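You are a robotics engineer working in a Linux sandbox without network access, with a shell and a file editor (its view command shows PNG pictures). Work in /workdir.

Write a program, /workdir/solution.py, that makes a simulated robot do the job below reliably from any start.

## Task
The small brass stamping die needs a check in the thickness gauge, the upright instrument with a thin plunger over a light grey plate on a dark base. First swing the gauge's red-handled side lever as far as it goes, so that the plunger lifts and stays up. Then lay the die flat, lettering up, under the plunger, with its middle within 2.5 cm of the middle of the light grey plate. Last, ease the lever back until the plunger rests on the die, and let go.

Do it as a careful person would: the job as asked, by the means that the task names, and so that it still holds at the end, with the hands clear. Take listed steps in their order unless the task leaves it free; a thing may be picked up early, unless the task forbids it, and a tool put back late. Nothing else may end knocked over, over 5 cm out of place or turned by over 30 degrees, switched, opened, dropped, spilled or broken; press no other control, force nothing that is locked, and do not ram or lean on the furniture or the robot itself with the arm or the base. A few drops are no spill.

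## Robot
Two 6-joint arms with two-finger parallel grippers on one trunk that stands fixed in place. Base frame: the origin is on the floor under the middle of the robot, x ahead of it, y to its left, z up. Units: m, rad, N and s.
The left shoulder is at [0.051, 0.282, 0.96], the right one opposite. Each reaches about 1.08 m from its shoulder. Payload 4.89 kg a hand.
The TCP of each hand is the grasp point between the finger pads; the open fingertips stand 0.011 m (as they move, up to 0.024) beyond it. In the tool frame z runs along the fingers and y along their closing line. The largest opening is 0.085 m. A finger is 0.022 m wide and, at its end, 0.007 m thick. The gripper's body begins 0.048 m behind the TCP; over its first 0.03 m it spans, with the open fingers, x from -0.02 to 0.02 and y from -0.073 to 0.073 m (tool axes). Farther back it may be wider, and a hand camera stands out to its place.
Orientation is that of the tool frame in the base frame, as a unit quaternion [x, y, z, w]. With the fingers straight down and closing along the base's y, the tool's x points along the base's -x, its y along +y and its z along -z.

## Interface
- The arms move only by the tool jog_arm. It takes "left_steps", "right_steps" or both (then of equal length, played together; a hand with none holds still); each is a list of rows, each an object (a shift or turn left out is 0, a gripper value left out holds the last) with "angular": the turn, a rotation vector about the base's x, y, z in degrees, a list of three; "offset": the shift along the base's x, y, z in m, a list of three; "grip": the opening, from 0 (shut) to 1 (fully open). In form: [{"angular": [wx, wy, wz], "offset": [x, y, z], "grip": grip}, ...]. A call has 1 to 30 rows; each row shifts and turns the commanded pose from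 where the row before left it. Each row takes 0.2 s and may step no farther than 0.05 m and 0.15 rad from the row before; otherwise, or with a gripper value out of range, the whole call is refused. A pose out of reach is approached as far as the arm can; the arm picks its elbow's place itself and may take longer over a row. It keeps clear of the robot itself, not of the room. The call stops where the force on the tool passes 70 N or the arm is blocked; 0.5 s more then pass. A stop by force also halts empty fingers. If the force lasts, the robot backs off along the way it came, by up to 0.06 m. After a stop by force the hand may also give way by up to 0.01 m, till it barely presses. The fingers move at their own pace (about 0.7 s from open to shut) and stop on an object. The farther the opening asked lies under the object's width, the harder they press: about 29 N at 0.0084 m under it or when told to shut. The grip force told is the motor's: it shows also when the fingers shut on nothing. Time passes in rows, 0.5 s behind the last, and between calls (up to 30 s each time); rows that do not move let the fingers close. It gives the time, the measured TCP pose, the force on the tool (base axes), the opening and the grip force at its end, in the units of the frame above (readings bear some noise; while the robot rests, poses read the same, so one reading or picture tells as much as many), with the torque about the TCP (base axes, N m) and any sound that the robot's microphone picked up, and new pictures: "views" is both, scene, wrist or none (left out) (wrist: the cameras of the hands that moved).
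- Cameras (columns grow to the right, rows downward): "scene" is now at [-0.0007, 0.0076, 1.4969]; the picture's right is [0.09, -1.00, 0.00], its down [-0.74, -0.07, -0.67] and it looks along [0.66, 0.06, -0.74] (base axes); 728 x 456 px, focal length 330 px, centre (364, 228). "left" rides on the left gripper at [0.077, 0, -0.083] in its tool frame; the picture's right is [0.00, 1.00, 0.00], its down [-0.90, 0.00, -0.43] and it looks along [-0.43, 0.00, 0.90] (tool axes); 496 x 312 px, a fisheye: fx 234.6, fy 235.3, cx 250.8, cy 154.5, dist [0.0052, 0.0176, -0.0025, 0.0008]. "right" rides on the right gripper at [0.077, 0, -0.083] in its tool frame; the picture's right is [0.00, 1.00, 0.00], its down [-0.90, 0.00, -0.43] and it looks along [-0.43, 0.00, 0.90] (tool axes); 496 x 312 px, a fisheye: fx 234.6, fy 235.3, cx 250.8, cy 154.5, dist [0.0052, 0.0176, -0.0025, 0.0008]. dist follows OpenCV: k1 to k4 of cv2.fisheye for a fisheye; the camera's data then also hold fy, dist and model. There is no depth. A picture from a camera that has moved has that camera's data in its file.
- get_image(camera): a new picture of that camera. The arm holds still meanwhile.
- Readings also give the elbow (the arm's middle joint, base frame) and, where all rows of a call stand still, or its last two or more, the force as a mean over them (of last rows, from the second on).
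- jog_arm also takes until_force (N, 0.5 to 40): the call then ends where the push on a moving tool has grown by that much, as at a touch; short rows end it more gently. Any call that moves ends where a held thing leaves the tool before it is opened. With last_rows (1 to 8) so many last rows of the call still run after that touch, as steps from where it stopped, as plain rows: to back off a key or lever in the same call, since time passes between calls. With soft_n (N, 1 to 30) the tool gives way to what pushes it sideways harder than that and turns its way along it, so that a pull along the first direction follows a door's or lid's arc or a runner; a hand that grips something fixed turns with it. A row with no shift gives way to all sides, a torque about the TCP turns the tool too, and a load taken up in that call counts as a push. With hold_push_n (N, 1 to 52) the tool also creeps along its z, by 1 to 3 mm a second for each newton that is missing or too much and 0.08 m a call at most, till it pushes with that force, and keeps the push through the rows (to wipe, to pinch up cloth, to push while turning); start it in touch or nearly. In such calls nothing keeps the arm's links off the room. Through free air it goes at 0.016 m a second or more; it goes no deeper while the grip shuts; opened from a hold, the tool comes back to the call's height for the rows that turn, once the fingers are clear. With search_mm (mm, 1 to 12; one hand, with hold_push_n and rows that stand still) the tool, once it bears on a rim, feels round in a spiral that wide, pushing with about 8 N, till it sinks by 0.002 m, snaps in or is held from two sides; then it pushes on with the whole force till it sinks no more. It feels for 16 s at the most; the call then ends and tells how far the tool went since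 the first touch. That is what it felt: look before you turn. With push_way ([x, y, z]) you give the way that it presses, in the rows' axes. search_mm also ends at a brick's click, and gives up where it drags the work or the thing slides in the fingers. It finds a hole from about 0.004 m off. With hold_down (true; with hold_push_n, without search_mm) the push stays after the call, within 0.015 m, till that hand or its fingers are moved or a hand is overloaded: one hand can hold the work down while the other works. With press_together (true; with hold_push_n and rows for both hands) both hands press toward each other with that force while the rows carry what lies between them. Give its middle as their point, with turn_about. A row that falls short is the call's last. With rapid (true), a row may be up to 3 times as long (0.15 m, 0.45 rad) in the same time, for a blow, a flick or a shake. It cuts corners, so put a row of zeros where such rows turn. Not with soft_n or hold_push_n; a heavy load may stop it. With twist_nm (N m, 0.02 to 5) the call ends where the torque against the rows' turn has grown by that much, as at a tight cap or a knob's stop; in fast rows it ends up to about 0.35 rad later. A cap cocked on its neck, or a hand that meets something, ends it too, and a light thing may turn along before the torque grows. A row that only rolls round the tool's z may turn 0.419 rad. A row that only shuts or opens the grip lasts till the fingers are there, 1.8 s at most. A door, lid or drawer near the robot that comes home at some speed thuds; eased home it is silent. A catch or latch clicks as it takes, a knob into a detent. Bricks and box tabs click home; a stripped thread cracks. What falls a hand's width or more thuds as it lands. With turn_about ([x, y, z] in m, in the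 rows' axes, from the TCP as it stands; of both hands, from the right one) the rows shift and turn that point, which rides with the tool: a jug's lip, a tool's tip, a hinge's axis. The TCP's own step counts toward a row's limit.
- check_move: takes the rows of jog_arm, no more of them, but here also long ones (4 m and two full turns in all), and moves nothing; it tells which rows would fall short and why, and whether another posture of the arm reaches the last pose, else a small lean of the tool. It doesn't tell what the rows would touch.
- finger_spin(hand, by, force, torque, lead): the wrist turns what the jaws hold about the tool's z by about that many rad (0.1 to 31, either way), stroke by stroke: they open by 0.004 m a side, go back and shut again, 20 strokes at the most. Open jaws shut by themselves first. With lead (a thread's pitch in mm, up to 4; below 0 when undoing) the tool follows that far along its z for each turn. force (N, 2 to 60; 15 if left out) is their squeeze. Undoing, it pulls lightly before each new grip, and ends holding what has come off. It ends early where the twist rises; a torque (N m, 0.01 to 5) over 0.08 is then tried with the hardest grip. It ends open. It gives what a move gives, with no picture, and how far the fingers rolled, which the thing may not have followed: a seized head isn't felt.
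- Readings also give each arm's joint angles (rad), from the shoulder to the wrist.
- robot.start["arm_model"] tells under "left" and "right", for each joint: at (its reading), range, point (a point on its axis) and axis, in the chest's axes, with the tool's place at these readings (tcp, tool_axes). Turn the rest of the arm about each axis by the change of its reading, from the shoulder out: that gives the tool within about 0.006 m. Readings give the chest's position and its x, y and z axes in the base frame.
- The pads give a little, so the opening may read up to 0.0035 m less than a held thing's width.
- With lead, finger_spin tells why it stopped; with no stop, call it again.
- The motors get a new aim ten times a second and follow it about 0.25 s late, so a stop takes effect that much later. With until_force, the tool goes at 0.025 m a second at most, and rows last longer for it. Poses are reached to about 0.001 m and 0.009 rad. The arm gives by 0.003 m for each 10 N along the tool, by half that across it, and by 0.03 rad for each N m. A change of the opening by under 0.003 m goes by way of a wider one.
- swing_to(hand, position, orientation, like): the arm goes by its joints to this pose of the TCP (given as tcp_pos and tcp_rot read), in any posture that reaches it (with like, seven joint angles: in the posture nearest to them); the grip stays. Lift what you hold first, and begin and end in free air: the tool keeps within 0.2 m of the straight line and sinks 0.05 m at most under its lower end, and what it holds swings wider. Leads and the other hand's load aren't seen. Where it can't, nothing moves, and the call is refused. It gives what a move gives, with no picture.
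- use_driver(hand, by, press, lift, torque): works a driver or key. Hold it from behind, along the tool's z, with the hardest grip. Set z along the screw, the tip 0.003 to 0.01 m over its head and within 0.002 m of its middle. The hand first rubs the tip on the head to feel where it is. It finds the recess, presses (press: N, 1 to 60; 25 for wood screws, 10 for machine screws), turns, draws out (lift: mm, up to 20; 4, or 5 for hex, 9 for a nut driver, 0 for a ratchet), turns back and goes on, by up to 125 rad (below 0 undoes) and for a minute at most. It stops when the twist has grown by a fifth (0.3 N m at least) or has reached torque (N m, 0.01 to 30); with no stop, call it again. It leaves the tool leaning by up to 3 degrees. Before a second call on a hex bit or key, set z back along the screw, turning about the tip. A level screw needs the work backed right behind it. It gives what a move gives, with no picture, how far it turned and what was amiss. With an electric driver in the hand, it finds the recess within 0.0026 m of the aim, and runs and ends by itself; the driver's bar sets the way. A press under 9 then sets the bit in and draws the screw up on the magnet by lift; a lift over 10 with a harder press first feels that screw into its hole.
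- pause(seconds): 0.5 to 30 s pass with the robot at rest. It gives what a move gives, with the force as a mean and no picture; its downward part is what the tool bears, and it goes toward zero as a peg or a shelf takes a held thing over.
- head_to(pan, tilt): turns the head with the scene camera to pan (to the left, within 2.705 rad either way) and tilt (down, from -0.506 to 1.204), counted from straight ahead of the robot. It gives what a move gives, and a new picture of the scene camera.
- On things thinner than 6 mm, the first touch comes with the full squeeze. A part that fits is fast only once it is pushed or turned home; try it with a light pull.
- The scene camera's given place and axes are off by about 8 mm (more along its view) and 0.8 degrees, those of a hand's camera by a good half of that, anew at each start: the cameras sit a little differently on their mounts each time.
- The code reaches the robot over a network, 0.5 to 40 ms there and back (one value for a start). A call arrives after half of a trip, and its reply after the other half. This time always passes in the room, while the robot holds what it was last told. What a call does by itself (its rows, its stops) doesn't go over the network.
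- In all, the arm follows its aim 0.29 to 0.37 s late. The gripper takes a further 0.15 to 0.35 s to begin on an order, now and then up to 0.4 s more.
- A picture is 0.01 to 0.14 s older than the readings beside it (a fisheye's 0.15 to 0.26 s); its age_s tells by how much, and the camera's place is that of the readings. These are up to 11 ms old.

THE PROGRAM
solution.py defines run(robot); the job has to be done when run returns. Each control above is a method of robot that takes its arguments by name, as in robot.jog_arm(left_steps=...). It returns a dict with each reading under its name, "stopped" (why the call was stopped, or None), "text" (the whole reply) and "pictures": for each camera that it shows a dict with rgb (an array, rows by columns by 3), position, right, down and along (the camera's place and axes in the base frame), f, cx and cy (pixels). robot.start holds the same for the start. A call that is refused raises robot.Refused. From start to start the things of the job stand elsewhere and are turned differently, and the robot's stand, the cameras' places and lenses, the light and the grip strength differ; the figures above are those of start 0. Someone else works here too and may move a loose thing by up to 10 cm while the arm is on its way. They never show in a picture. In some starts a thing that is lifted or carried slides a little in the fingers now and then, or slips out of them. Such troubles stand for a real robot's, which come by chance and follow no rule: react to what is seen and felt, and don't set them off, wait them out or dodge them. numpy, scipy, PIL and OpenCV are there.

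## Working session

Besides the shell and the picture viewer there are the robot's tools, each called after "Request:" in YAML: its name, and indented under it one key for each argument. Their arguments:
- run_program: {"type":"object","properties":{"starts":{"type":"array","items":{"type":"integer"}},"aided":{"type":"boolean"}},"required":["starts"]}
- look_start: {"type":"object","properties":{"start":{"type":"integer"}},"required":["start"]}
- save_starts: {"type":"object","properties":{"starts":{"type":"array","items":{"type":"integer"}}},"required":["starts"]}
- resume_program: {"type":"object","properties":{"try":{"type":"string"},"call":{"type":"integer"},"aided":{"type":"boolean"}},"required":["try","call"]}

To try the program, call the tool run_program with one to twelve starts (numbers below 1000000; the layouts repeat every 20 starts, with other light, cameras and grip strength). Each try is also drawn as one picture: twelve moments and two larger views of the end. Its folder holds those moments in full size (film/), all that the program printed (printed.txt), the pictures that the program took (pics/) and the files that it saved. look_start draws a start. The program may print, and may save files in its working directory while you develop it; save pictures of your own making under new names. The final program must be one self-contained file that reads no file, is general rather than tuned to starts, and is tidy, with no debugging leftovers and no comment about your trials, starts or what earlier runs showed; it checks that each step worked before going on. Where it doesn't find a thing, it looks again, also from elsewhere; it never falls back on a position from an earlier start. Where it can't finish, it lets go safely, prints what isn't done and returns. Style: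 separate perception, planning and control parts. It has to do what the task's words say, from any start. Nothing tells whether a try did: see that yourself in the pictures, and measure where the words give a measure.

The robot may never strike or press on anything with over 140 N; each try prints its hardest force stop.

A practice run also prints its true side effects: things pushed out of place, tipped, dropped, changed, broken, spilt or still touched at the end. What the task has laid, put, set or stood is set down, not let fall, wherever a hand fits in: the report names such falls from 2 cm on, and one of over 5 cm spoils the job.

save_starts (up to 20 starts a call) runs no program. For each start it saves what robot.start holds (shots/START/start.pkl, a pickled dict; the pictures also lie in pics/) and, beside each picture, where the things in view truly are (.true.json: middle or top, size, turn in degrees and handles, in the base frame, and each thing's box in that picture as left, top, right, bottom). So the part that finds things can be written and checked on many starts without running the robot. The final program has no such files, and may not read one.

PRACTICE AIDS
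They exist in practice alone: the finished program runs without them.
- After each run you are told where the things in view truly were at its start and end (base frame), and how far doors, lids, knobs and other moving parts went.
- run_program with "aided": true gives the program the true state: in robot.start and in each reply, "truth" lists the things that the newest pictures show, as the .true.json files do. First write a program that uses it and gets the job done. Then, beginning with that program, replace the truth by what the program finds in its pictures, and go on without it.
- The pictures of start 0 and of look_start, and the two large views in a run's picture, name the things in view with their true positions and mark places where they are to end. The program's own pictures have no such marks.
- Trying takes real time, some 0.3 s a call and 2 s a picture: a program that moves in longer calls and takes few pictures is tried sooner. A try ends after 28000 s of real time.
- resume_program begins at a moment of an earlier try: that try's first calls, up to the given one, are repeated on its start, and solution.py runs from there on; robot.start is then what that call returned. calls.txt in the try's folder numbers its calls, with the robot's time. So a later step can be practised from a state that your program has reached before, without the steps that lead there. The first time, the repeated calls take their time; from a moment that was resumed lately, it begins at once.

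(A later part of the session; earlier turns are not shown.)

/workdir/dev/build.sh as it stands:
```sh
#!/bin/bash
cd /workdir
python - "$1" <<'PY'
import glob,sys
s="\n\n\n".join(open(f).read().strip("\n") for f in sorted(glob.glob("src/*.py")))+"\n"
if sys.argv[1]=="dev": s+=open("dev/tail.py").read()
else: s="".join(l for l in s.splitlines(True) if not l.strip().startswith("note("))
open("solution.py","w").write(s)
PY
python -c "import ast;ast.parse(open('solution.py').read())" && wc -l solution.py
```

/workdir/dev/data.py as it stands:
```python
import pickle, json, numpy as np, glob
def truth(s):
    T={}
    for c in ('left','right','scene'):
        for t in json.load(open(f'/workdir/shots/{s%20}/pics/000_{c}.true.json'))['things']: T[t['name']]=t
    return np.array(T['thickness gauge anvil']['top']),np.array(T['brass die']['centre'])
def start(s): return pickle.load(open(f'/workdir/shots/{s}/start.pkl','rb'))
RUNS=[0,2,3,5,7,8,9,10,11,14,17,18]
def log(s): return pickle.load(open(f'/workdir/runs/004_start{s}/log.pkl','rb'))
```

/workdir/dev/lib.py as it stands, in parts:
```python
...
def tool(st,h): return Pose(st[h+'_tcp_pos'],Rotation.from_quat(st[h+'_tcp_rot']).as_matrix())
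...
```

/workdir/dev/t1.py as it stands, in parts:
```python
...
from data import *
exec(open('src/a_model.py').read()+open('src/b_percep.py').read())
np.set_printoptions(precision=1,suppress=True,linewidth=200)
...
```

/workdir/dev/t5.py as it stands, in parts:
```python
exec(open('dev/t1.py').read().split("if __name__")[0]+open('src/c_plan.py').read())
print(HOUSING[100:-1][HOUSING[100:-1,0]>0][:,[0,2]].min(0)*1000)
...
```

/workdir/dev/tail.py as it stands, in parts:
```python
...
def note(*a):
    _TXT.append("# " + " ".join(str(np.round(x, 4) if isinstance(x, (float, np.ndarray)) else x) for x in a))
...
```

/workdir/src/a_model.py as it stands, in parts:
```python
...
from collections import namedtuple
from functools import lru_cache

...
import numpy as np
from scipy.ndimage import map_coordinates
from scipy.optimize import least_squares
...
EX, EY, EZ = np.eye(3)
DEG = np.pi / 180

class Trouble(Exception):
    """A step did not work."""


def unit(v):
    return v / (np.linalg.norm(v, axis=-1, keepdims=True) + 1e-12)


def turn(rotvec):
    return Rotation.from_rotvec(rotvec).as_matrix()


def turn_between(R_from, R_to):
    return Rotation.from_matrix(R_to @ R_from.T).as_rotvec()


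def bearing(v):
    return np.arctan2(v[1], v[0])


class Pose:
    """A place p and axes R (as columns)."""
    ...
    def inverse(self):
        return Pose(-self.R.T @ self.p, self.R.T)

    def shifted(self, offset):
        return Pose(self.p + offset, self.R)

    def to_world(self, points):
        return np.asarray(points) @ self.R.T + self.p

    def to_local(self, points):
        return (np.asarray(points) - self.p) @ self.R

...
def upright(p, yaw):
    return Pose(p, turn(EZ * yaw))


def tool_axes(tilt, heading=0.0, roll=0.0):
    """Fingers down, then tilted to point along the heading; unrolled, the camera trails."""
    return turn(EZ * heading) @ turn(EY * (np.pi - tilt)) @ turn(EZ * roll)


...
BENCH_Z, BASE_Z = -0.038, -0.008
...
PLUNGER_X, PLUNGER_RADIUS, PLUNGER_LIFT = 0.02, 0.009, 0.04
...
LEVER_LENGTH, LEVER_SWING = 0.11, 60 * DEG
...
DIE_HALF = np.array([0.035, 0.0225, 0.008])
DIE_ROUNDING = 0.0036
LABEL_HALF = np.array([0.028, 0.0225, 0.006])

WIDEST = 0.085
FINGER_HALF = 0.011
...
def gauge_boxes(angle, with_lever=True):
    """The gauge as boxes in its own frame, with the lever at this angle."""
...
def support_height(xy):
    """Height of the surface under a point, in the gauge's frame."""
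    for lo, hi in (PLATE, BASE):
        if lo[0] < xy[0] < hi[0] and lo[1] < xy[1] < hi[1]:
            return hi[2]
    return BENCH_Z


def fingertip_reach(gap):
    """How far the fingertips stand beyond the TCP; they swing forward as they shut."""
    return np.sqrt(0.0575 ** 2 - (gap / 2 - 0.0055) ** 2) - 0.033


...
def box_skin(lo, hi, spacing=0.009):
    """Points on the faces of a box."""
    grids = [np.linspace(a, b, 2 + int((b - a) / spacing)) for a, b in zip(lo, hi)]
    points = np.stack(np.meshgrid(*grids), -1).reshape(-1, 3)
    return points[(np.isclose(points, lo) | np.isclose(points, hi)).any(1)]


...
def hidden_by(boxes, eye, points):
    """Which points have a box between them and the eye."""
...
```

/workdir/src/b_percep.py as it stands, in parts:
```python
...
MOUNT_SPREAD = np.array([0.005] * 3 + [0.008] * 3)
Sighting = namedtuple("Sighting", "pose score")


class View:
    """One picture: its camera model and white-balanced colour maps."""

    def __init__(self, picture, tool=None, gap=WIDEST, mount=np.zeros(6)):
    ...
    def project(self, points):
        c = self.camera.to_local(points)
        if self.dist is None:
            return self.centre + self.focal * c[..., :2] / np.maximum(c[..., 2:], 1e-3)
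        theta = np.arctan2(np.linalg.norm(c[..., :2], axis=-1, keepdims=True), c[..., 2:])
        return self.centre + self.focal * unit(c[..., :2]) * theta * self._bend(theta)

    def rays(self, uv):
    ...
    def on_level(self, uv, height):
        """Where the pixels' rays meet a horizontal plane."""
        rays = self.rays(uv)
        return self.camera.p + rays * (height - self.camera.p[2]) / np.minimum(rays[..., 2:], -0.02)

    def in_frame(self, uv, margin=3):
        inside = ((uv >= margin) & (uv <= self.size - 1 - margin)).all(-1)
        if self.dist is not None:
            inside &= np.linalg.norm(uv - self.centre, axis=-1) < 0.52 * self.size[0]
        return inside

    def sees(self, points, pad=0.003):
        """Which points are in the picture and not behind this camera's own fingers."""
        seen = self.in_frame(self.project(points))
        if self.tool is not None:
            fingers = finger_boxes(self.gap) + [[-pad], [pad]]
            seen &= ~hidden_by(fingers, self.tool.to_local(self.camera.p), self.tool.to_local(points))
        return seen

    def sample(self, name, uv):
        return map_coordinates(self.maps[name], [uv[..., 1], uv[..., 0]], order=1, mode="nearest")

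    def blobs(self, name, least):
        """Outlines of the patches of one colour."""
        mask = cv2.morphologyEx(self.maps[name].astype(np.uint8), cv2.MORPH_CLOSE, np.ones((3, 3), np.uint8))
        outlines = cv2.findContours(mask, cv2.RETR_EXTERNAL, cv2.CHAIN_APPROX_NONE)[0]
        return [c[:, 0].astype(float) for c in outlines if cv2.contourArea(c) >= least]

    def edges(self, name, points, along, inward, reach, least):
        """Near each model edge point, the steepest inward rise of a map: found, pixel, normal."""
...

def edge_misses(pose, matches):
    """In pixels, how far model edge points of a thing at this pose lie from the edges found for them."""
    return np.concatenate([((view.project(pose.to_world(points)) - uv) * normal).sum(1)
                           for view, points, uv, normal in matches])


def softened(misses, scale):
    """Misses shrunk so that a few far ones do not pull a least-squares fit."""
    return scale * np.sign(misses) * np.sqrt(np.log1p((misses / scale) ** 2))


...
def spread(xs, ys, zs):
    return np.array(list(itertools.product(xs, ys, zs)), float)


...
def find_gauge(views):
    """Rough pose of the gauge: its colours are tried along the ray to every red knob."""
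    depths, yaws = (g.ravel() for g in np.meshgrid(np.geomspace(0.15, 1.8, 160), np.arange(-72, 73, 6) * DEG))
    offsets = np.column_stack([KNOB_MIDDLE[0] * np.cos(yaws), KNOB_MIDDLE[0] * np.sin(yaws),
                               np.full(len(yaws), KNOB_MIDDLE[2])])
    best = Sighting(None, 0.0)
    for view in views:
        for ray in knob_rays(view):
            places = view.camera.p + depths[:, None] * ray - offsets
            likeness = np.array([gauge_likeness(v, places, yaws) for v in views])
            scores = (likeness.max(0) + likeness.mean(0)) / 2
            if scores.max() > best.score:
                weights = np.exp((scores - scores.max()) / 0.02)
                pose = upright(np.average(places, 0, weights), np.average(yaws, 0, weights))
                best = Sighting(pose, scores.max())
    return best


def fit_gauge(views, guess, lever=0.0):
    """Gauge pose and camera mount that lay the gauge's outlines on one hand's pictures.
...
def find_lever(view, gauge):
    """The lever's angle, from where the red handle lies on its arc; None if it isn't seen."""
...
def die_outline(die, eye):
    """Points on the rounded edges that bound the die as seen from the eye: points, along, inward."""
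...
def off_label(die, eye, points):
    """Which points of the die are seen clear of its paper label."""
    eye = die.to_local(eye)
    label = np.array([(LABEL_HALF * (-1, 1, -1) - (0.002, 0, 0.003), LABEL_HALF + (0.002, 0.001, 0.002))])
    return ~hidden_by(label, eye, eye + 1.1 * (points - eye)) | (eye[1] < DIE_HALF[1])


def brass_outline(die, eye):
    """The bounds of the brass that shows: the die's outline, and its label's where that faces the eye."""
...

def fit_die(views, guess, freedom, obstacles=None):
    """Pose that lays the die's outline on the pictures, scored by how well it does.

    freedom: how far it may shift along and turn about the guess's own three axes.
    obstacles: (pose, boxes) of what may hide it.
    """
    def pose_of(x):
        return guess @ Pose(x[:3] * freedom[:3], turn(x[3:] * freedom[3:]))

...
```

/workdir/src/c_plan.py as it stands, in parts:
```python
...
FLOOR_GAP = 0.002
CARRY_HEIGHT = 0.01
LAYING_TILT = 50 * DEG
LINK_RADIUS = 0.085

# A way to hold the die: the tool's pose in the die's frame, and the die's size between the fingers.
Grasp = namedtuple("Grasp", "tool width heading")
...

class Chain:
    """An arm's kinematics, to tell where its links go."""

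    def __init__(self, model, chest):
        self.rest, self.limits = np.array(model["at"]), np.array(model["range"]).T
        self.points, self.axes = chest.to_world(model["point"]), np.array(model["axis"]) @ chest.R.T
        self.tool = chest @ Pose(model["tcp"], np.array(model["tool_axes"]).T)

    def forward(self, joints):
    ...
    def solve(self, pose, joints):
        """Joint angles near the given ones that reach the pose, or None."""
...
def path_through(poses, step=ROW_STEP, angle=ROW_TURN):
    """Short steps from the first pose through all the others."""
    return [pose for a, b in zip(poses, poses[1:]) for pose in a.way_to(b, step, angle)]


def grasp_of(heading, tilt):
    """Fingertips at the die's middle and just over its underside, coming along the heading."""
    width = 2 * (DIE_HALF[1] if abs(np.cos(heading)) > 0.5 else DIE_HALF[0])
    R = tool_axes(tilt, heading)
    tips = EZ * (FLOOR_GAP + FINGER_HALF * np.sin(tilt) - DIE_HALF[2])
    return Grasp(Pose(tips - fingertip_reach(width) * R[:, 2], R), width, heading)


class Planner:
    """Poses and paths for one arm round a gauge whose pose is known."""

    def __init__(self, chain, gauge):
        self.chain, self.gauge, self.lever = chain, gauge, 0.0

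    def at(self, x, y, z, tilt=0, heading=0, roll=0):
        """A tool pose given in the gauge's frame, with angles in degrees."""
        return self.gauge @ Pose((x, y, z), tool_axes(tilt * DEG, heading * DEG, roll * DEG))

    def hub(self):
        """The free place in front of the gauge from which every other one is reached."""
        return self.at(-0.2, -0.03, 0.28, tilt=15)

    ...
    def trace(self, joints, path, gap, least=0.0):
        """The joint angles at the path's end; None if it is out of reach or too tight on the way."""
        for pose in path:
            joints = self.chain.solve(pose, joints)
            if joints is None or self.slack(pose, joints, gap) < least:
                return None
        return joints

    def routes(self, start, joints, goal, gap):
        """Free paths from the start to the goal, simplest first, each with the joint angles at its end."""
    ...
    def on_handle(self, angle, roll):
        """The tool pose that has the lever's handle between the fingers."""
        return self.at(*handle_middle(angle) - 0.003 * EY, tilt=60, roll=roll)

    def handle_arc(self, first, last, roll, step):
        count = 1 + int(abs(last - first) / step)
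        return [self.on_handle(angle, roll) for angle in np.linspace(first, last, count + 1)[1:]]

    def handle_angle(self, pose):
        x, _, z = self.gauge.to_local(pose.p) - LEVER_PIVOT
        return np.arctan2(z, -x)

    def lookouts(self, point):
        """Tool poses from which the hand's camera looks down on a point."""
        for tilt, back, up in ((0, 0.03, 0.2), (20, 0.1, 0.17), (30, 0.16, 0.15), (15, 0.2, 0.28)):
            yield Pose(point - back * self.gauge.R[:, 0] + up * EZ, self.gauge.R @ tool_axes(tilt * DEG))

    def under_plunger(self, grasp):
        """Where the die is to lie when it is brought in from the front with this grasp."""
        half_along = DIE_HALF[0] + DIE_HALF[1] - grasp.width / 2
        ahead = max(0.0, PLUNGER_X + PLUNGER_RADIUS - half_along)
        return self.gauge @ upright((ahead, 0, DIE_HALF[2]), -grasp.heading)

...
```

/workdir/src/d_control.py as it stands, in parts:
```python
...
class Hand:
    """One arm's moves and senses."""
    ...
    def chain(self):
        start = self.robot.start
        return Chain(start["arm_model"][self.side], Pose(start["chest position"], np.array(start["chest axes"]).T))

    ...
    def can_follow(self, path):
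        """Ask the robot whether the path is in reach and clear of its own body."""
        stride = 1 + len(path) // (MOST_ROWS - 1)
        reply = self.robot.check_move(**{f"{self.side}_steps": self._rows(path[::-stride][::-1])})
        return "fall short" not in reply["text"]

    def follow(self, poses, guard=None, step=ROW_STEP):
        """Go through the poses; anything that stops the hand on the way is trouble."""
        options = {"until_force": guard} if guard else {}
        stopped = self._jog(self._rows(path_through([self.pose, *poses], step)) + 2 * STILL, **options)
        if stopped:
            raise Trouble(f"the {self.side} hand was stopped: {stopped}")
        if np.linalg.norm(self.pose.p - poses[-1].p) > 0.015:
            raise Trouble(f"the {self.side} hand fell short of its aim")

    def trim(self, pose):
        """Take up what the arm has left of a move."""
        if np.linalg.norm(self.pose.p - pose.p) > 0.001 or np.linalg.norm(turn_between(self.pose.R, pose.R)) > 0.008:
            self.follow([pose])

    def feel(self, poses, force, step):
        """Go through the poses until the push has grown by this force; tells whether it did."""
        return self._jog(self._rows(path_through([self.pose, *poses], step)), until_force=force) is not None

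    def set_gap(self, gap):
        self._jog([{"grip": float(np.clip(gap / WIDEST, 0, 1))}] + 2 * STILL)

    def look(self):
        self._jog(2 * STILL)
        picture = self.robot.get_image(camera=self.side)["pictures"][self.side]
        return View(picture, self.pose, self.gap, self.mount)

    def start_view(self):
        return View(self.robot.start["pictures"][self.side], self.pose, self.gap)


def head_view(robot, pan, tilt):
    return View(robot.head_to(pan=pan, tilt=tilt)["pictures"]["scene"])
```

View /workdir/dev/a.png

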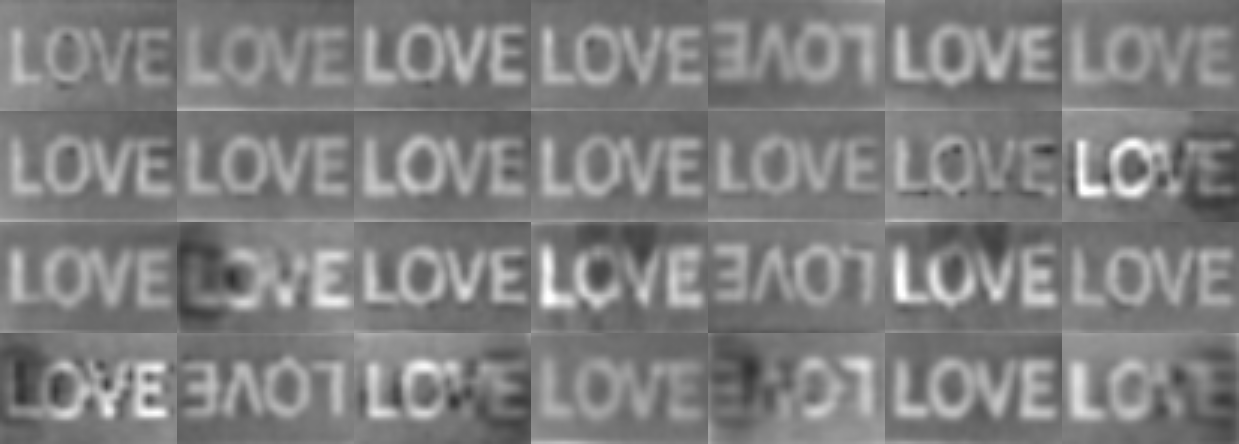

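```bash
cd /workdir; python - <<'EOF'
s=open('src/b_percep.py').read()
a=s.index('def fit_die')
s=s[:a]+'''def fit_die(views, guess, freedom, gauge, lever):
    """Pose that lays the die's outline on the pictures, scored by how well it does.

    freedom: how far it may shift along and turn about the guess's own three axes.
    """
    def pose_of(x):
        return guess @ Pose(x[:3] * freedom[:3], turn(x[3:] * freedom[3:]))

    def visible(view, points):
        return view.sees(points, 0.001) & ~hidden_by(boxes, gauge.to_local(view.camera.p), gauge.to_local(points))

    def cost(x):
        return np.concatenate([softened(edge_misses(pose_of(x), matches), max(0.7, reach / 4)), x])

    x, boxes = np.zeros(6), gauge_boxes(lever)
    for slack in (0.012, 0.008, 0.004, 0.002, 0.002):
        die, matches, expected, total = pose_of(x), [], 0, 0
        for view in views:
            reach = np.clip(round(slack * view.focal[0] / np.linalg.norm(die.p - view.camera.p)), 2, 24)
            points, along, inward = brass_outline(die, view.camera.p)
            world = die.to_world(points)
            found, uv, normal = view.edges("brassiness", world, along @ die.R.T, inward @ die.R.T, reach, 0.05)
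            brass_inside = np.maximum(view.sample("brass", uv + 2 * normal), view.sample("brass", uv + 4 * normal))
            seen = visible(view, world)
            found &= seen & (brass_inside > 0.4)
            matches.append((view, points[found], uv[found], normal[found]))
            expected, total = expected + seen.sum(), total + len(seen)
        x = least_squares(cost, x, max_nfev=30).x
    die = pose_of(x)
    on_edge = (np.abs(edge_misses(die, matches)) < max(1.2, reach / 2)).sum() / max(expected, 0.6 * total)
    return Sighting(die, on_edge * np.mean([die_fill(view, die, visible) for view in views]))


def die_fill(view, die, visible):
    """1 where the die's outline is full of brass and has none round it, else less."""
    points = die_outline(die, view.camera.p)[0]
    inner = np.concatenate([0.35 * points, 0.7 * points])
    inner = die.to_world(inner[off_label(die, view.camera.p, inner)])
    outer = die.to_world(points * (1 + 0.009 / DIE_HALF))
    inner, outer = view.project(inner[view.sees(inner)]), view.project(outer[visible(view, outer)])
    if len(inner) < 8 or len(outer) < 4:
        return 0.0
    around = np.max([view.sample(name, outer) for name in ("brass", "yellow", "red")], axis=0)
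    return view.sample("brass", inner).mean() * (1 - around.mean())


def best_of(sightings):
    return max(sightings, key=lambda sighting: sighting.score, default=Sighting(None, 0.0))


def find_flat_die(view, gauge, lever):
    """The brass patch that is most like the die lying flat on the bench or the gauge."""
    sightings = []
    for outline, level in itertools.product(view.blobs("brass", 25), (0.0, BASE_Z, BENCH_Z)):
        height = gauge.p[2] + level + DIE_HALF[2]
        ground = view.on_level(outline, height + 0.003)[:, :2].astype(np.float32)
        middle, (length, width), yaw = cv2.minAreaRect(ground)
        if length < width:
            length, width, yaw = width, length, yaw + 90
        if (view.in_frame(outline).all() and 0.045 < length < 0.13 and 0.03 < width < 0.09
                and support_height(gauge.to_local([*middle, height])) == level):
            for quarter in range(0, 360, 90 if width > 0.75 * length else 180):
                guess = upright([*middle, height], (yaw + quarter) * DEG)
                sightings.append(fit_die([view], guess, ALONG_ITS_FACE, gauge, lever))
    return best_of(sightings)


def brass_cone(view, near):
    """Rays round the large brass patch that is seen nearest to a point; None if there is none near it."""
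    cones = [view.rays(outline) for outline in view.blobs("brass", 120)]
    misses = [np.linalg.norm(np.cross(unit(cone.mean(0)), near - view.camera.p)) for cone in cones]
    return cones[np.argmin(misses)] if cones and min(misses) < 0.15 else None


def find_leaning_die(views, near, gauge, lever):
    """The die's pose however it lies: the turn whose widths match those of its patch in several views."""
    patches = [(view, brass_cone(view, near)) for view in views]
    patches = [(view, cone, unit(cone.mean(0))) for view, cone in patches if cone is not None]
    if len(patches) < 2:
        return best_of([])
    across = [np.eye(3) - np.outer(axis, axis) for _, _, axis in patches]
    middle = np.linalg.solve(sum(across), sum(A @ view.camera.p for A, (view, _, _) in zip(across, patches)))
    angles = spread(range(0, 360, 15), range(5, 91, 10), range(0, 180, 10))
    turns, misfit = Rotation.from_euler("ZYZ", angles, degrees=True).as_matrix(), 0.0
    for view, cone, axis in patches:
        sides = turn(np.outer(np.arange(0, 180, 15) * DEG, axis)) @ unit(np.cross(axis, view.camera.R[:, 0]))
        widths = np.ptp(cone @ sides.T, axis=0) * np.linalg.norm(middle - view.camera.p)
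        misfit = misfit + np.abs(2 * (np.abs(sides @ turns) @ (DIE_HALF - DIE_ROUNDING) + DIE_ROUNDING) - widths).sum(1)
    guesses = []
    for R in turns[np.argsort(misfit)[:200]]:
        if len(guesses) < 4 and all(np.abs(np.diag(R.T @ other)).min() < np.cos(20 * DEG) for other in guesses):
            guesses.append(R)
    return best_of(fit_die([view for view, _, _ in patches], Pose(middle, R @ half_turn), ANY_WAY, gauge, lever)
                   for R in guesses for half_turn in (np.eye(3), turn(np.pi * EZ)))


def shows_lettering(view, die):
    """Whether the middle band of the die's z face has the light and dark strokes of letters."""
    grid = spread(np.linspace(-0.029, 0.029, 59), np.linspace(-0.008, 0.008, 17), [DIE_HALF[2]]).reshape(59, 17, 3)
    light = view.sample("light", view.project(die.to_world(grid)))
    return (light / gaussian_filter1d(light, 5, axis=0)).std(0).mean() > 0.018
'''
s=s.replace('''Sighting = namedtuple("Sighting", "pose score")
''','''Sighting = namedtuple("Sighting", "pose score")

# How freely a fit may shift and turn the die in its own axes.
ALONG_ITS_FACE = np.array([0.03, 0.03, 0.0003, 0.002, 0.002, 0.5])
ANY_WAY = np.array([0.02, 0.02, 0.02, 0.3, 0.3, 0.3])
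''')
s=s.replace("    best = Sighting(None, 0.0)\n    for view in views:","    best = best_of([])\n    for view in views:")
open('src/b_percep.py','w').write(s)

s=open('src/a_model.py').read()
s=s.replace("import map_coordinates","import gaussian_filter1d, map_coordinates")
s=s.replace('''def fingertip_reach''','''def lies_on_one_level(die, gauge):
    """Whether a flat die at this pose has the same surface under all of it."""
    underside = gauge.to_local(die.to_world(box_skin(-0.95 * DIE_HALF, 0.95 * DIE_HALF)))
    return len({support_height(point) for point in underside}) == 1


def half_height(R):
    """How far the die reaches below its middle when it is turned like this."""
    return np.abs(R[2]) @ DIE_HALF


def fingertip_reach''')
s=s.replace('''LABEL_HALF = np.array([0.028, 0.0225, 0.006])
''','''LABEL_HALF = np.array([0.028, 0.0225, 0.006])
OTHER_SIDE_UP = Pose(np.zeros(3), turn(np.pi * EY))
''')
open('src/a_model.py','w').write(s)

s=open('src/c_plan.py').read()
a=s.index('# A way to hold the die'); b=s.index('class Chain')
s=s[:a]+'''# The tool's pose in the die's frame, and the die's size between the fingers.
Grasp = namedtuple("Grasp", "tool width")
# One move of the die: the tool waits at hover, grips at seat, goes along carry and then, feeling
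# its way, along way_in, which ends just over the die's pose rest.
Move = namedtuple("Move", "grasp opening hover seat carry way_in rest")


'''+s[b:]
s=s.replace("CARRY_HEIGHT = 0.01\n","CARRY_HEIGHT, LANDING_HEIGHT = 0.01, 0.004\n")
s=s.replace("LINK_RADIUS = 0.085\n","LINK_RADIUS = 0.085\nSPARE_PLACE = np.array([-0.21, 0.0, BENCH_Z])\n")
a=s.index('def grasp_of'); b=s.index('class Planner')
s=s[:a]+'''def grasp_of(heading, tilt, floor_gap=FLOOR_GAP):
    """Fingertips at the die's middle and just over its underside, coming along the heading."""
    width = 2 * (DIE_HALF[1] if abs(np.cos(heading)) > 0.5 else DIE_HALF[0])
    R = tool_axes(tilt, heading)
    tips = EZ * (floor_gap + FINGER_HALF * abs(np.sin(tilt)) - DIE_HALF[2])
    return Grasp(Pose(tips - fingertip_reach(width) * R[:, 2], R), width)


def backed_off(pose, distance):
    """The tool drawn back along its fingers, a little flatter so as to pass under the gauge's knob."""
    return pose.shifted(-distance * pose.R[:, 2] * (1.4, 1.4, 1.0))


'''+s[b:]
a=s.index('    def under_plunger')
s=s[:a]+'''    def side_lookouts(self, point):
        """Tool poses from which the hand's camera sees a point from the left, the right and the front."""
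        for back, side in ((0.08, 0.11), (0.08, -0.11), (0.17, 0.0), (0.16, 0.08), (0.16, -0.08)):
            yield self.at(*self.gauge.to_local(point) + (-back, side, 0.17), tilt=20)

    def move_to(self, die, grasp, opening, rest, run_in):
        """The low way of the held die to a resting pose, which it nears from run_in in front of it."""
        seat, landing = die @ grasp.tool, (rest @ grasp.tool).shifted(LANDING_HEIGHT * EZ)
        ahead, rise = self.gauge.R[:, 0], (CARRY_HEIGHT - LANDING_HEIGHT) * EZ
        way_in = [landing.shifted(rise - back * ahead) for back in (run_in, min(run_in, 0.014))] + [landing]
        carry = [backed_off(seat, 0.012)]
        underside = self.gauge.p[2] + CARRY_HEIGHT
        carry.append(carry[0].shifted(EZ * max(0.0, underside + half_height(die.R) - die.p[2] - carry[0].p[2] + seat.p[2])))
        carry.append(way_in[0].shifted(EZ * (underside + half_height(rest.R) - rest.p[2] - CARRY_HEIGHT)))
        hover = seat.shifted(0.015 * EZ - 0.055 * seat.R[:, 2])
        return Move(grasp, opening, hover, seat, carry, way_in, rest)

    def rest_under_plunger(self, grasp, heading):
        """Where the die is to lie: as near the plate's middle as leaves the plunger's whole foot on it."""
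        half_along = DIE_HALF[0] + DIE_HALF[1] - grasp.width / 2
        ahead = max(0.0, PLUNGER_X + PLUNGER_RADIUS - half_along)
        return self.gauge @ upright((ahead, 0, DIE_HALF[2]), -heading)

    def rests_on_bench(self, die, grasp, tilt):
        """Poses of the die on the bench before the gauge in which the tool has this tilt, least turned first."""
        turns = [self.gauge.R @ tool_axes(tilt, heading * DEG) @ grasp.tool.R.T for heading in (0, 90, -90)]
        for R in sorted(turns, key=lambda R: np.linalg.norm(turn_between(die.R, R))):
            yield Pose(self.gauge.to_world(SPARE_PLACE) + half_height(R) * EZ, R)

    def awkwardness(self, die, grasp):
        """Low for narrow grasps that keep the wrist in the free room before the gauge."""
        x, y, _ = self.gauge.to_local((die @ grasp.tool).to_world(-0.24 * EZ))
        return abs(y) + 2 * max(0.0, x + 0.18) + 4 * grasp.width

    def aims(self, die):
        """What to do with the die, best first, as its pose, a grasp, a resting pose and a run-in.

        Lettering up, it goes under the plunger; lettering down, it is rolled onto its side.
        Where neither can be done from where it lies, it is first laid flat on the open bench.
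        """
        headings = np.arange(4) * 90 * DEG
        if die.R[2, 2] > -0.5:
            for heading in sorted(headings, key=lambda h: self.awkwardness(die, grasp_of(h, LAYING_TILT))):
                grasp = grasp_of(heading, LAYING_TILT)
                yield die, grasp, self.rest_under_plunger(grasp, heading), 0.13
        else:
            die = die @ OTHER_SIDE_UP
            for grasp in (grasp_of(heading, 45 * DEG) for heading in headings[1::2]):
                for rest in self.rests_on_bench(die, grasp, -45 * DEG):
                    yield die, grasp, rest, 0.0
        for floor_gap in (FLOOR_GAP, 0.006):
            grasps = [(grasp_of(h, tilt * DEG, floor_gap), tilt) for h in headings for tilt in (0, 22, -22, 45, -45)]
            for grasp, tilt in sorted(grasps, key=lambda g: (die @ g[0].tool).R[2, 2] + 4 * g[0].width):
                for rest in self.rests_on_bench(die, grasp, tilt * DEG):
                    yield die, grasp, rest, 0.0

    def moves(self, start, joints, die):
        """Moves of the die that keep clear of everything, best first, each with the path to its hover."""
        for pose, grasp, rest, run_in in self.aims(die):
            for opening in sorted({WIDEST, min(WIDEST, grasp.width + 0.016)}, reverse=True):
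                move = self.move_to(pose, grasp, opening, rest, run_in)
                if self.slack(move.seat, joints, opening) < 0 or self.slack(move.seat, joints, grasp.width) < 0:
                    continue
                for path, at_hover in itertools.islice(self.routes(start, joints, move.hover, opening), 1):
                    at_seat = self.trace(at_hover, path_through([move.hover, move.seat], 0.015), opening)
                    onward = path_through([move.seat, *move.carry, *move.way_in], 0.02)
                    if at_seat is not None and self.trace(at_seat, onward, grasp.width) is not None:
                        yield move, path
'''
open('src/c_plan.py','w').write(s)
EOF
grep -n "best_of" src/b_percep.py | head
```

```text
175:    best = best_of([])
306:def best_of(sightings):
324:    return best_of(sightings)
339:        return best_of([])
352:    return best_of(fit_die([view for view, _, _ in patches], Pose(middle, R @ half_turn), ANY_WAY, gauge, lever)
```

```bash
cd /workdir; python - <<'EOF'
s=open('src/c_plan.py').read()
a=s.index('# One move of the die'); b=s.index('class Chain')
s=s[:a]+'''# One move of the die. Each leg is a list of tool poses: approach ends at the grip, and landing
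# just over the place where the die is to rest.
Move = namedtuple("Move", "grasp opening approach carry landing")


'''+s[b:]
a=s.index('    def move_to'); b=s.index('    def rest_under_plunger')
s=s[:a]+'''    def move_to(self, die, grasp, opening, rest, run_in):
        """The low way of the die to a resting pose, which it nears in a straight line of length run_in."""
        def carried(tool):
            held = tool @ grasp.tool.inverse()
            return tool.shifted(EZ * max(0.0, self.gauge.p[2] + CARRY_HEIGHT + half_height(held.R) - held.p[2]))

        def before_rest(distance):
            return carried(laid.shifted(-min(distance, run_in) * self.gauge.R[:, 0]))

        seat, laid = die @ grasp.tool, rest @ grasp.tool
        hover, lifted = seat.shifted(0.015 * EZ - 0.055 * seat.R[:, 2]), backed_off(seat, 0.012)
        return Move(grasp, opening, approach=[hover, backed_off(seat, 0.025), seat],
                    carry=[lifted, carried(lifted), before_rest(run_in), before_rest(0.04)],
                    landing=[before_rest(0.014), laid.shifted(LANDING_HEIGHT * EZ)])

'''+s[b:]
s=s.replace("self.rest_under_plunger(grasp, heading), 0.13","self.rest_under_plunger(grasp, heading), 0.145")
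a=s.index('    def moves(')
s=s[:a]+'''    def moves(self, start, joints, die):
        """Moves of the die that keep clear of everything, best first, each with the path to its beginning."""
        for pose, grasp, rest, run_in in self.aims(die):
            for opening in sorted({WIDEST, min(WIDEST, grasp.width + 0.016)}, reverse=True):
                move = self.move_to(pose, grasp, opening, rest, run_in)
                seat = move.approach[-1]
                if min(self.slack(seat, joints, gap) for gap in (opening, grasp.width)) < 0:
                    continue
                path, ahead = next(self.routes(start, joints, move.approach[0], opening), (None, None))
                for leg, gap in ((move.approach, opening), ([seat, *move.carry, *move.landing], grasp.width)):
                    if ahead is not None:
                        ahead = self.trace(ahead, path_through(leg, 0.015), gap)
                if ahead is not None:
                    yield move, path
'''
open('src/c_plan.py','w').write(s)

s=open('src/a_model.py').read()
s=s.replace('''class Trouble(Exception):
    """A step did not work."""
''','''class Trouble(Exception):
    """A step did not work, and may be tried again."""


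class Stuck(Exception):
    """The job cannot go on."""
''')
open('src/a_model.py','w').write(s)

s=open('src/b_percep.py').read()
blk='''def best_of(sightings):
    return max(sightings, key=lambda sighting: sighting.score, default=Sighting(None, 0.0))


'''
s=s.replace(blk,'').replace("def edge_misses",blk+"def edge_misses")
open('src/b_percep.py','w').write(s)
EOF
cat > src/e_job.py <<'EOF'
# =============================================================================
# The job
# =============================================================================

STEPS = ("swing the lever up", "lay the die under the plunger", "ease the lever back onto the die")
MOST_ROUNDS = 14
HEAD_LOOKS = [(0.0, 0.8), (0.6, 0.8), (-0.6, 0.8), (0.0, 0.45), (0.0, 1.1), (1.2, 0.7), (-1.2, 0.7)]
PARKING = np.array([0.33, 0.45, 1.25])
CAGE_GAP, LOOSE_GAP = 0.0255, 0.052
GUARD, TOUCH = 8.0, 3.0
LEVER_UP = LEVER_SWING - 4 * DEG
LEVER_ON_DIE = LEVER_SWING * 2 * DIE_HALF[2] / PLUNGER_LIFT
NEAR_ENOUGH = 0.018


class Job:
    """The three steps, each looked at afterwards and repeated until it holds."""

    def __init__(self, robot):
        self.robot = robot
        readings = dict(robot.start)
        self.hands = [Hand(robot, side, readings) for side in ("left", "right")]
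        self.views = [View(robot.start["pictures"]["scene"])] + [hand.start_view() for hand in self.hands]
        self.hand = self.planner = self.die = None
        self.steps_done = 0

    # ---- getting about

    def try_travel(self, goal):
        hand = self.hand
        for path, _ in self.planner.routes(hand.pose, hand.joints, goal, hand.gap):
            if hand.can_follow(path):
                hand.follow(path)
                return True
        return False

    def travel(self, goal):
        if not self.try_travel(goal):
            raise Trouble("there is no free way for the arm")

    @staticmethod
    def park(hand):
        hand.follow([Pose(PARKING * (1, 1 if hand.side == "left" else -1, 1), tool_axes(0.0))])

    # ---- the gauge

    def gauge_search(self):
        """Sets of views to find the gauge in: those at hand, then new ones with the arms out of the way."""
        yield self.views
        for hand in self.hands:
            self.park(hand)
        yield [hand.look() for hand in self.hands]
        for pan, tilt in HEAD_LOOKS:
            yield [head_view(self.robot, pan, tilt)]

    def measure_gauge(self):
        for views in self.gauge_search():
            rough = find_gauge(views)
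            if rough.score < 0.65:
                continue
            self.hand, idle = self.hands if rough.pose.p[1] > 0 else self.hands[::-1]
            self.planner = Planner(self.hand.chain(), rough.pose)
            try:
                self.park(idle)
                self.measure_closely()
                return
            except Trouble as trouble:
                print(f"Looking again: {trouble}.")
                self.try_travel(self.planner.hub())
        raise Stuck("the gauge was not found")

    def measure_closely(self):
        """Measure the gauge, the hand's camera and the lever from three close views."""
        hand, planner, views = self.hand, self.planner, []
        for x, y, z, tilt, roll in ((-0.2, -0.03, 0.28, 15, 0), (-0.2, 0.0, 0.2, 45, 90), (-0.2, -0.02, 0.2, 45, -90)):
            self.travel(planner.at(x, y, z, tilt, roll))
            views.append(hand.look())
            rough = find_gauge(views)
            if rough.score < 0.6:
                raise Trouble("the gauge does not show from close by")
            planner.gauge = rough.pose
        fine, mount = fit_gauge(views, rough.pose)
        note("gauge", fine.score, fine.pose.p, mount)
        if fine.score < 0.75:
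            raise Trouble("the gauge's outlines do not fit the pictures")
        planner.gauge, hand.mount = fine.pose, mount
        self.views += views
        self.read_lever(views[-1])

    # ---- the lever

    def read_lever(self, view):
        angle = find_lever(view, self.planner.gauge)
        if angle is None:
            self.travel(self.planner.hub())
            angle = find_lever(self.hand.look(), self.planner.gauge)
        if angle is None:
            raise Trouble("the lever's handle was not seen")
        note("lever", angle / DEG)
        self.planner.lever = float(np.clip(angle, 0, LEVER_SWING))

    def face_handle(self):
        """Bring the half-open hand in front of the lever's handle; gives the hand's roll."""
        self.hand.set_gap(LOOSE_GAP)
        expected = self.planner.lever
        for roll in (-90, 90):
            seat = self.planner.on_handle(expected, roll)
            if self.try_travel(seat.shifted(-0.08 * seat.R[:, 2])):
                self.read_lever(self.hand.look())
                if abs(self.planner.lever - expected) > 3 * DEG:
                    raise Trouble("the lever no longer stands as it did")
                return roll
        raise Trouble("the lever is out of reach")

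    def swing_handle(self, roll, way, expected):
        """Swing the handle up (1) or down (-1) till it is stopped, slowest near the angle expected for that."""
        hand, planner = self.hand, self.planner
        near, beyond = expected - way * 5 * DEG, LEVER_SWING + 7 * DEG if way > 0 else -7 * DEG
        if not hand.feel(planner.handle_arc(hand.pose, near, roll), GUARD, 0.004):
            hand.feel(planner.handle_arc(hand.pose, beyond, roll), TOUCH, 0.001)
        hand.follow([planner.on_handle(planner.handle_angle(hand.pose) - way * 2 * DEG, roll)])

    def work_lever(self, way, expected):
        """Swing the lever with its handle loose between the fingers, let go, and see how it stands."""
        hand, planner = self.hand, self.planner
        roll = self.face_handle()
        seat = planner.on_handle(planner.lever, roll)
        try:
            hand.follow([seat], GUARD)
            hand.trim(seat)
            hand.set_gap(CAGE_GAP)
            self.swing_handle(roll, way, expected)
            if way > 0 and planner.handle_angle(hand.pose) < LEVER_UP:
                self.swing_handle(roll, -1, planner.handle_angle(hand.pose) - 5 * DEG)
        finally:
            hand.set_gap(LOOSE_GAP)
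            hand.follow([hand.pose.shifted(-0.09 * hand.pose.R[:, 2])], step=0.02)
        self.read_lever(hand.look())

    def raise_lever(self):
        self.work_lever(1, LEVER_SWING)
        if self.planner.lever < LEVER_UP:
            raise Trouble("the lever does not stay up")

    def lower_lever(self):
        self.work_lever(-1, LEVER_ON_DIE)
        if abs(self.planner.lever - LEVER_ON_DIE) > 4 * DEG:
            raise Trouble("the plunger does not rest on the die")

    # ---- finding the die

    def die_search(self):
        """Views to find the die in: those at hand, then new ones over the bench and from the head."""
        while self.views:
            yield self.views.pop()
        for x, y in ((-0.2, -0.03), (-0.3, 0.15), (-0.3, -0.15), (-0.12, -0.28), (-0.12, 0.25)):
            if self.try_travel(self.planner.at(x, y, 0.28)):
                yield self.hand.look()
        self.try_travel(self.planner.hub().shifted(0.15 * EZ))
        for pan, tilt in HEAD_LOOKS:
            yield head_view(self.robot, pan, tilt)

    def views_from(self, lookouts, count):
        return list(itertools.islice((self.hand.look() for pose in lookouts if self.try_travel(pose)), count))

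    def look_closely(self, point):
        """The die's pose if close views show it near the point, else None."""
        planner = self.planner
        views = self.views_from(planner.lookouts(point), 1)
        flat = best_of(find_flat_die(view, planner.gauge, planner.lever) for view in views)
        if flat.score > 0.5 and np.linalg.norm(flat.pose.p[:2] - point[:2]) > 0.08:
            point = flat.pose.p
            views = self.views_from(planner.lookouts(point), 1)
            flat = best_of(find_flat_die(view, planner.gauge, planner.lever) for view in views)
        note("flat", flat.score)
        if flat.score > 0.72 and lies_on_one_level(flat.pose, planner.gauge):
            return self.with_lettering(flat.pose, views[0])
        views += self.views_from(planner.side_lookouts(point), 3)
        leaning = find_leaning_die(views, point, planner.gauge, planner.lever)
        note("leaning", leaning.score)
        if leaning.score < 0.55:
            return None
        is_flat = flat.score > 0.55 and abs(leaning.pose.R[2, 2]) > np.cos(3.5 * DEG)
        return self.with_lettering(flat.pose if is_flat else leaning.pose, views[0])

    def with_lettering(self, die, view):
        """The pose with z out of the lettered face; on a standing die, as near as can be to where that last was."""
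        if abs(die.R[2, 2]) < 0.5:
            right_way = self.die is None or die.R[:, 2] @ self.die.R[:, 2] > 0
        else:
            die = die if die.R[2, 2] > 0 else die @ OTHER_SIDE_UP
            right_way = shows_lettering(view, die)
        return die if right_way else die @ OTHER_SIDE_UP

    def locate_die(self):
        self.hand.set_gap(WIDEST)
        die = self.look_closely(self.die.p) if self.die else None
        search = self.die_search()
        while die is None:
            view = next(search, None)
            if view is None:
                raise Stuck("the die was not found")
            rough = find_flat_die(view, self.planner.gauge, self.planner.lever)
            if rough.score > 0.5:
                die = self.look_closely(rough.pose.p)
        note("die", self.planner.gauge.to_local(die.p), bearing(die.R[:, 0]) / DEG, die.R[:, 2])
        self.die = die

    def confirm_die(self, within):
        """Check in a new picture that the die still lies where it was found."""
        seen = fit_die([self.hand.look()], self.die, ALONG_ITS_FACE, self.planner.gauge, self.planner.lever)
        note("confirm", seen.score, self.die.to_local(seen.pose.p))
        if seen.score < 0.4 or np.linalg.norm(seen.pose.p - self.die.p) > within:
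            raise Trouble("the die is no longer where it was seen")

    def die_in_place(self):
        gauge = self.planner.gauge
        plunger = self.die.to_local(gauge.to_world((PLUNGER_X, 0, 0)))
        return (self.die.R[2, 2] > np.cos(3.5 * DEG) and np.linalg.norm(gauge.to_local(self.die.p)[:2]) < NEAR_ENOUGH
                and (np.abs(plunger[:2]) < DIE_HALF[:2] - 0.004).all())

    # ---- moving the die

    def choose_move(self):
        hand = self.hand
        for move, path in self.planner.moves(hand.pose, hand.joints, self.die):
            if hand.can_follow(path + path_through(move.approach + move.carry + move.landing)):
                return move, path
        raise Stuck("the die cannot be taken where it lies")

    def check_hold(self, grasp):
        if abs(self.hand.gap - grasp.width) > 0.005:
            raise Trouble("the die is not between the fingers")

    def move_die(self):
        hand = self.hand
        move, path = self.choose_move()
        note("move", move.approach[-1].R[:, 2], move.grasp.width, move.opening, self.planner.gauge.to_local(move.landing[-1].p), move.landing[-1].R[:, 2])
        hand.set_gap(move.opening)
        hand.follow(path)
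        hand.trim(move.approach[0])
        self.confirm_die(within=0.006)
        try:
            hand.follow(move.approach[1:], TOUCH + 1)
            hand.trim(move.approach[-1])
            hand.set_gap(0.0)
            self.check_hold(move.grasp)
            self.carry_die(move)
        finally:
            hand.set_gap(move.opening)
            hand.follow([backed_off(hand.pose, 0.07)], step=0.015)

    def carry_die(self, move):
        """Carry the gripped die; wherever that ends, lower it until it is borne."""
        hand = self.hand
        in_hand = move.approach[-1].inverse() @ self.die
        try:
            hand.follow(move.carry, step=0.015)
            self.check_hold(move.grasp)
            if not hand.feel(move.landing, TOUCH + 2, 0.003):
                hand.trim(move.landing[-1])
        finally:
            if hand.gap > DIE_HALF[2]:
                hand.feel([hand.pose.shifted(-0.07 * EZ)], TOUCH, 0.0007)
            self.die = hand.pose @ in_hand

    # ---- the whole

    def next_round(self):
        """Do what is still to be done, up to one move of the die."""
        self.steps_done = 0
        if self.planner.lever < LEVER_UP:
            self.raise_lever()
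        self.steps_done = 1
        self.locate_die()
        if not self.die_in_place():
            self.move_die()
            return
        self.steps_done = 2
        self.lower_lever()
        self.travel(self.planner.hub())
        self.confirm_die(within=0.006)
        self.steps_done = 3

    def do(self):
        self.measure_gauge()
        for _ in range(MOST_ROUNDS):
            try:
                self.next_round()
            except Trouble as trouble:
                print(f"Trying again: {trouble}.")
            if self.steps_done == len(STEPS):
                return
        raise Stuck("it did not work out in many attempts")

    def withdraw(self):
        """Take the empty hand clear of the bench."""
        if self.planner is not None:
            with suppress(Trouble, self.robot.Refused):
                self.try_travel(self.planner.hub())


def run(robot):
    job = Job(robot)
    try:
        job.do()
        print("Done: the plunger rests on the die.")
    except (Stuck, Trouble, robot.Refused) as reason:
        job.withdraw()
        print(f"Not done: {'; '.join(STEPS[job.steps_done:])}. Reason: {reason}.")
EOF
python - <<'EOF'
s=open('/workdir/src/c_plan.py').read()
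s=s.replace('''    def at(self, x, y, z, tilt=0, heading=0, roll=0):''','''    def at(self, x, y, z, tilt=0, roll=0):''').replace("tool_axes(tilt * DEG, heading * DEG, roll * DEG))","tool_axes(tilt * DEG, roll=roll * DEG))")
a=s.index('    def handle_arc'); b=s.index('    def handle_angle')
s=s[:a]+'''    def handle_arc(self, start, last, roll):
        """Tool poses along the handle's arc, from a pose on it to the last angle."""
        first = self.handle_angle(start)
        return [self.on_handle(angle, roll) for angle in np.linspace(first, last, 2 + int(abs(last - first) / (2 * DEG)))[1:]]

'''+s[b:]
open('/workdir/src/c_plan.py','w').write(s)
s=open('/workdir/src/a_model.py').read()
s=s.replace("from functools","from contextlib import suppress\nfrom functools")
open('/workdir/src/a_model.py','w').write(s)
s=open('/workdir/src/d_control.py').read()
s=s.replace('''f"the {self.side} hand was stopped: {stopped}"''','''stopped.split(";")[0]''')
open('/workdir/src/d_control.py','w').write(s)
EOF
dev/build.sh dev; wc -l src/*; sed -n 20,40p src/b_percep.py | cat -A | cut -c1-60 | head -20
```

```text
1210 solution.py
  187 src/a_model.py
  360 src/b_percep.py
  228 src/c_plan.py
   86 src/d_control.py
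  310 src/e_job.py
 1171 total
        self.centre = np.array([picture["cx"], picture["cy"]
        self.dist = picture["dist"] if picture.get("model") 
        self.size = np.array(picture["rgb"].shape[1::-1])$
        self.maps = self._colour_maps(picture["rgb"])$
        self.set_mount(mount)$
$
    @staticmethod$
    def _colour_maps(rgb):$
        rgb = cv2.GaussianBlur(rgb.astype(np.float32), (0, 0
        level = rgb.mean(2)$
        neutral = (np.ptp(rgb, axis=2) < 0.3 * level) & (lev
        rgb /= np.median(rgb[neutral], axis=0) if neutral.an
        hue, sat, val = cv2.split(cv2.cvtColor(rgb, cv2.COLO
        warm, blue = rgb[..., :2].min(2), rgb[..., 2]$
        maps = {"light": rgb.mean(2), "yellowness": warm - b
                "red": ((hue < 14) | (hue > 345)) & (sat > 0
                "yellow": (hue > 42) & (hue < 60) & (sat > 0
                "brass": (hue > 34) & (hue < 47) & (sat > 0.
                "dark": (sat < 0.3) & (val > 0.16) & (val < 
                "grey": (sat < 0.15) & (val > 0.42) & (val <
```

```bash
cd /workdir; python - <<'EOF'
s=open('/workdir/src/e_job.py').read()
s=s.replace('''            self.move_die()
            return
''','''            self.move_die()
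            self.travel(self.planner.hub())
            self.read_lever(self.hand.look())
            return
''')
open('/workdir/src/e_job.py','w').write(s)
EOF
cat > dev/drop.py <<'EOF'

# ---- dev: let the die go on purpose to exercise the recovery
_carry, _n = Job.carry_die, []
def _carry2(self, move):
    if _n: return _carry(self, move)
    _n.append(1)
    d0 = [t for t in self.robot.start["truth"] if t["name"] == "brass die"][0]["centre"][0]
    x, y, yaw, up = DROPS[round(d0, 3)]
    hand = self.hand
    in_hand = move.approach[-1].inverse() @ self.die
    hand.follow(move.carry[:3], step=0.015)
    held = hand.pose @ in_hand
    g = self.planner.gauge
    want = Pose(g.to_world((x, y, 0.018 + up)), turn(EZ * yaw * DEG) @ held.R)
    hand.follow([want @ in_hand.inverse()], step=0.015)
    hand.set_gap(WIDEST)
    self.die = want
    raise Trouble("dropped on purpose")
Job.carry_die = _carry2
EOF
cat > dev/mkdrop.py <<'EOF'
import sys; sys.path.insert(0,'dev')
from data import *
spec=eval(sys.argv[1])
open('solution.py','a').write(open('dev/drop.py').read()+"DROPS = %r\n"%{round(float(truth(s)[1][0]),3):v for s,v in spec.items()})
EOF
dev/build.sh dev; python dev/mkdrop.py "{13:(-0.103,0,0,0),15:(-0.065,0,0,0),19:(-0.101,0,0,0),12:(-0.108,0.0,0,0),16:(-0.108,-0.03,-30,0)}"
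```

```text
1212 solution.py
```

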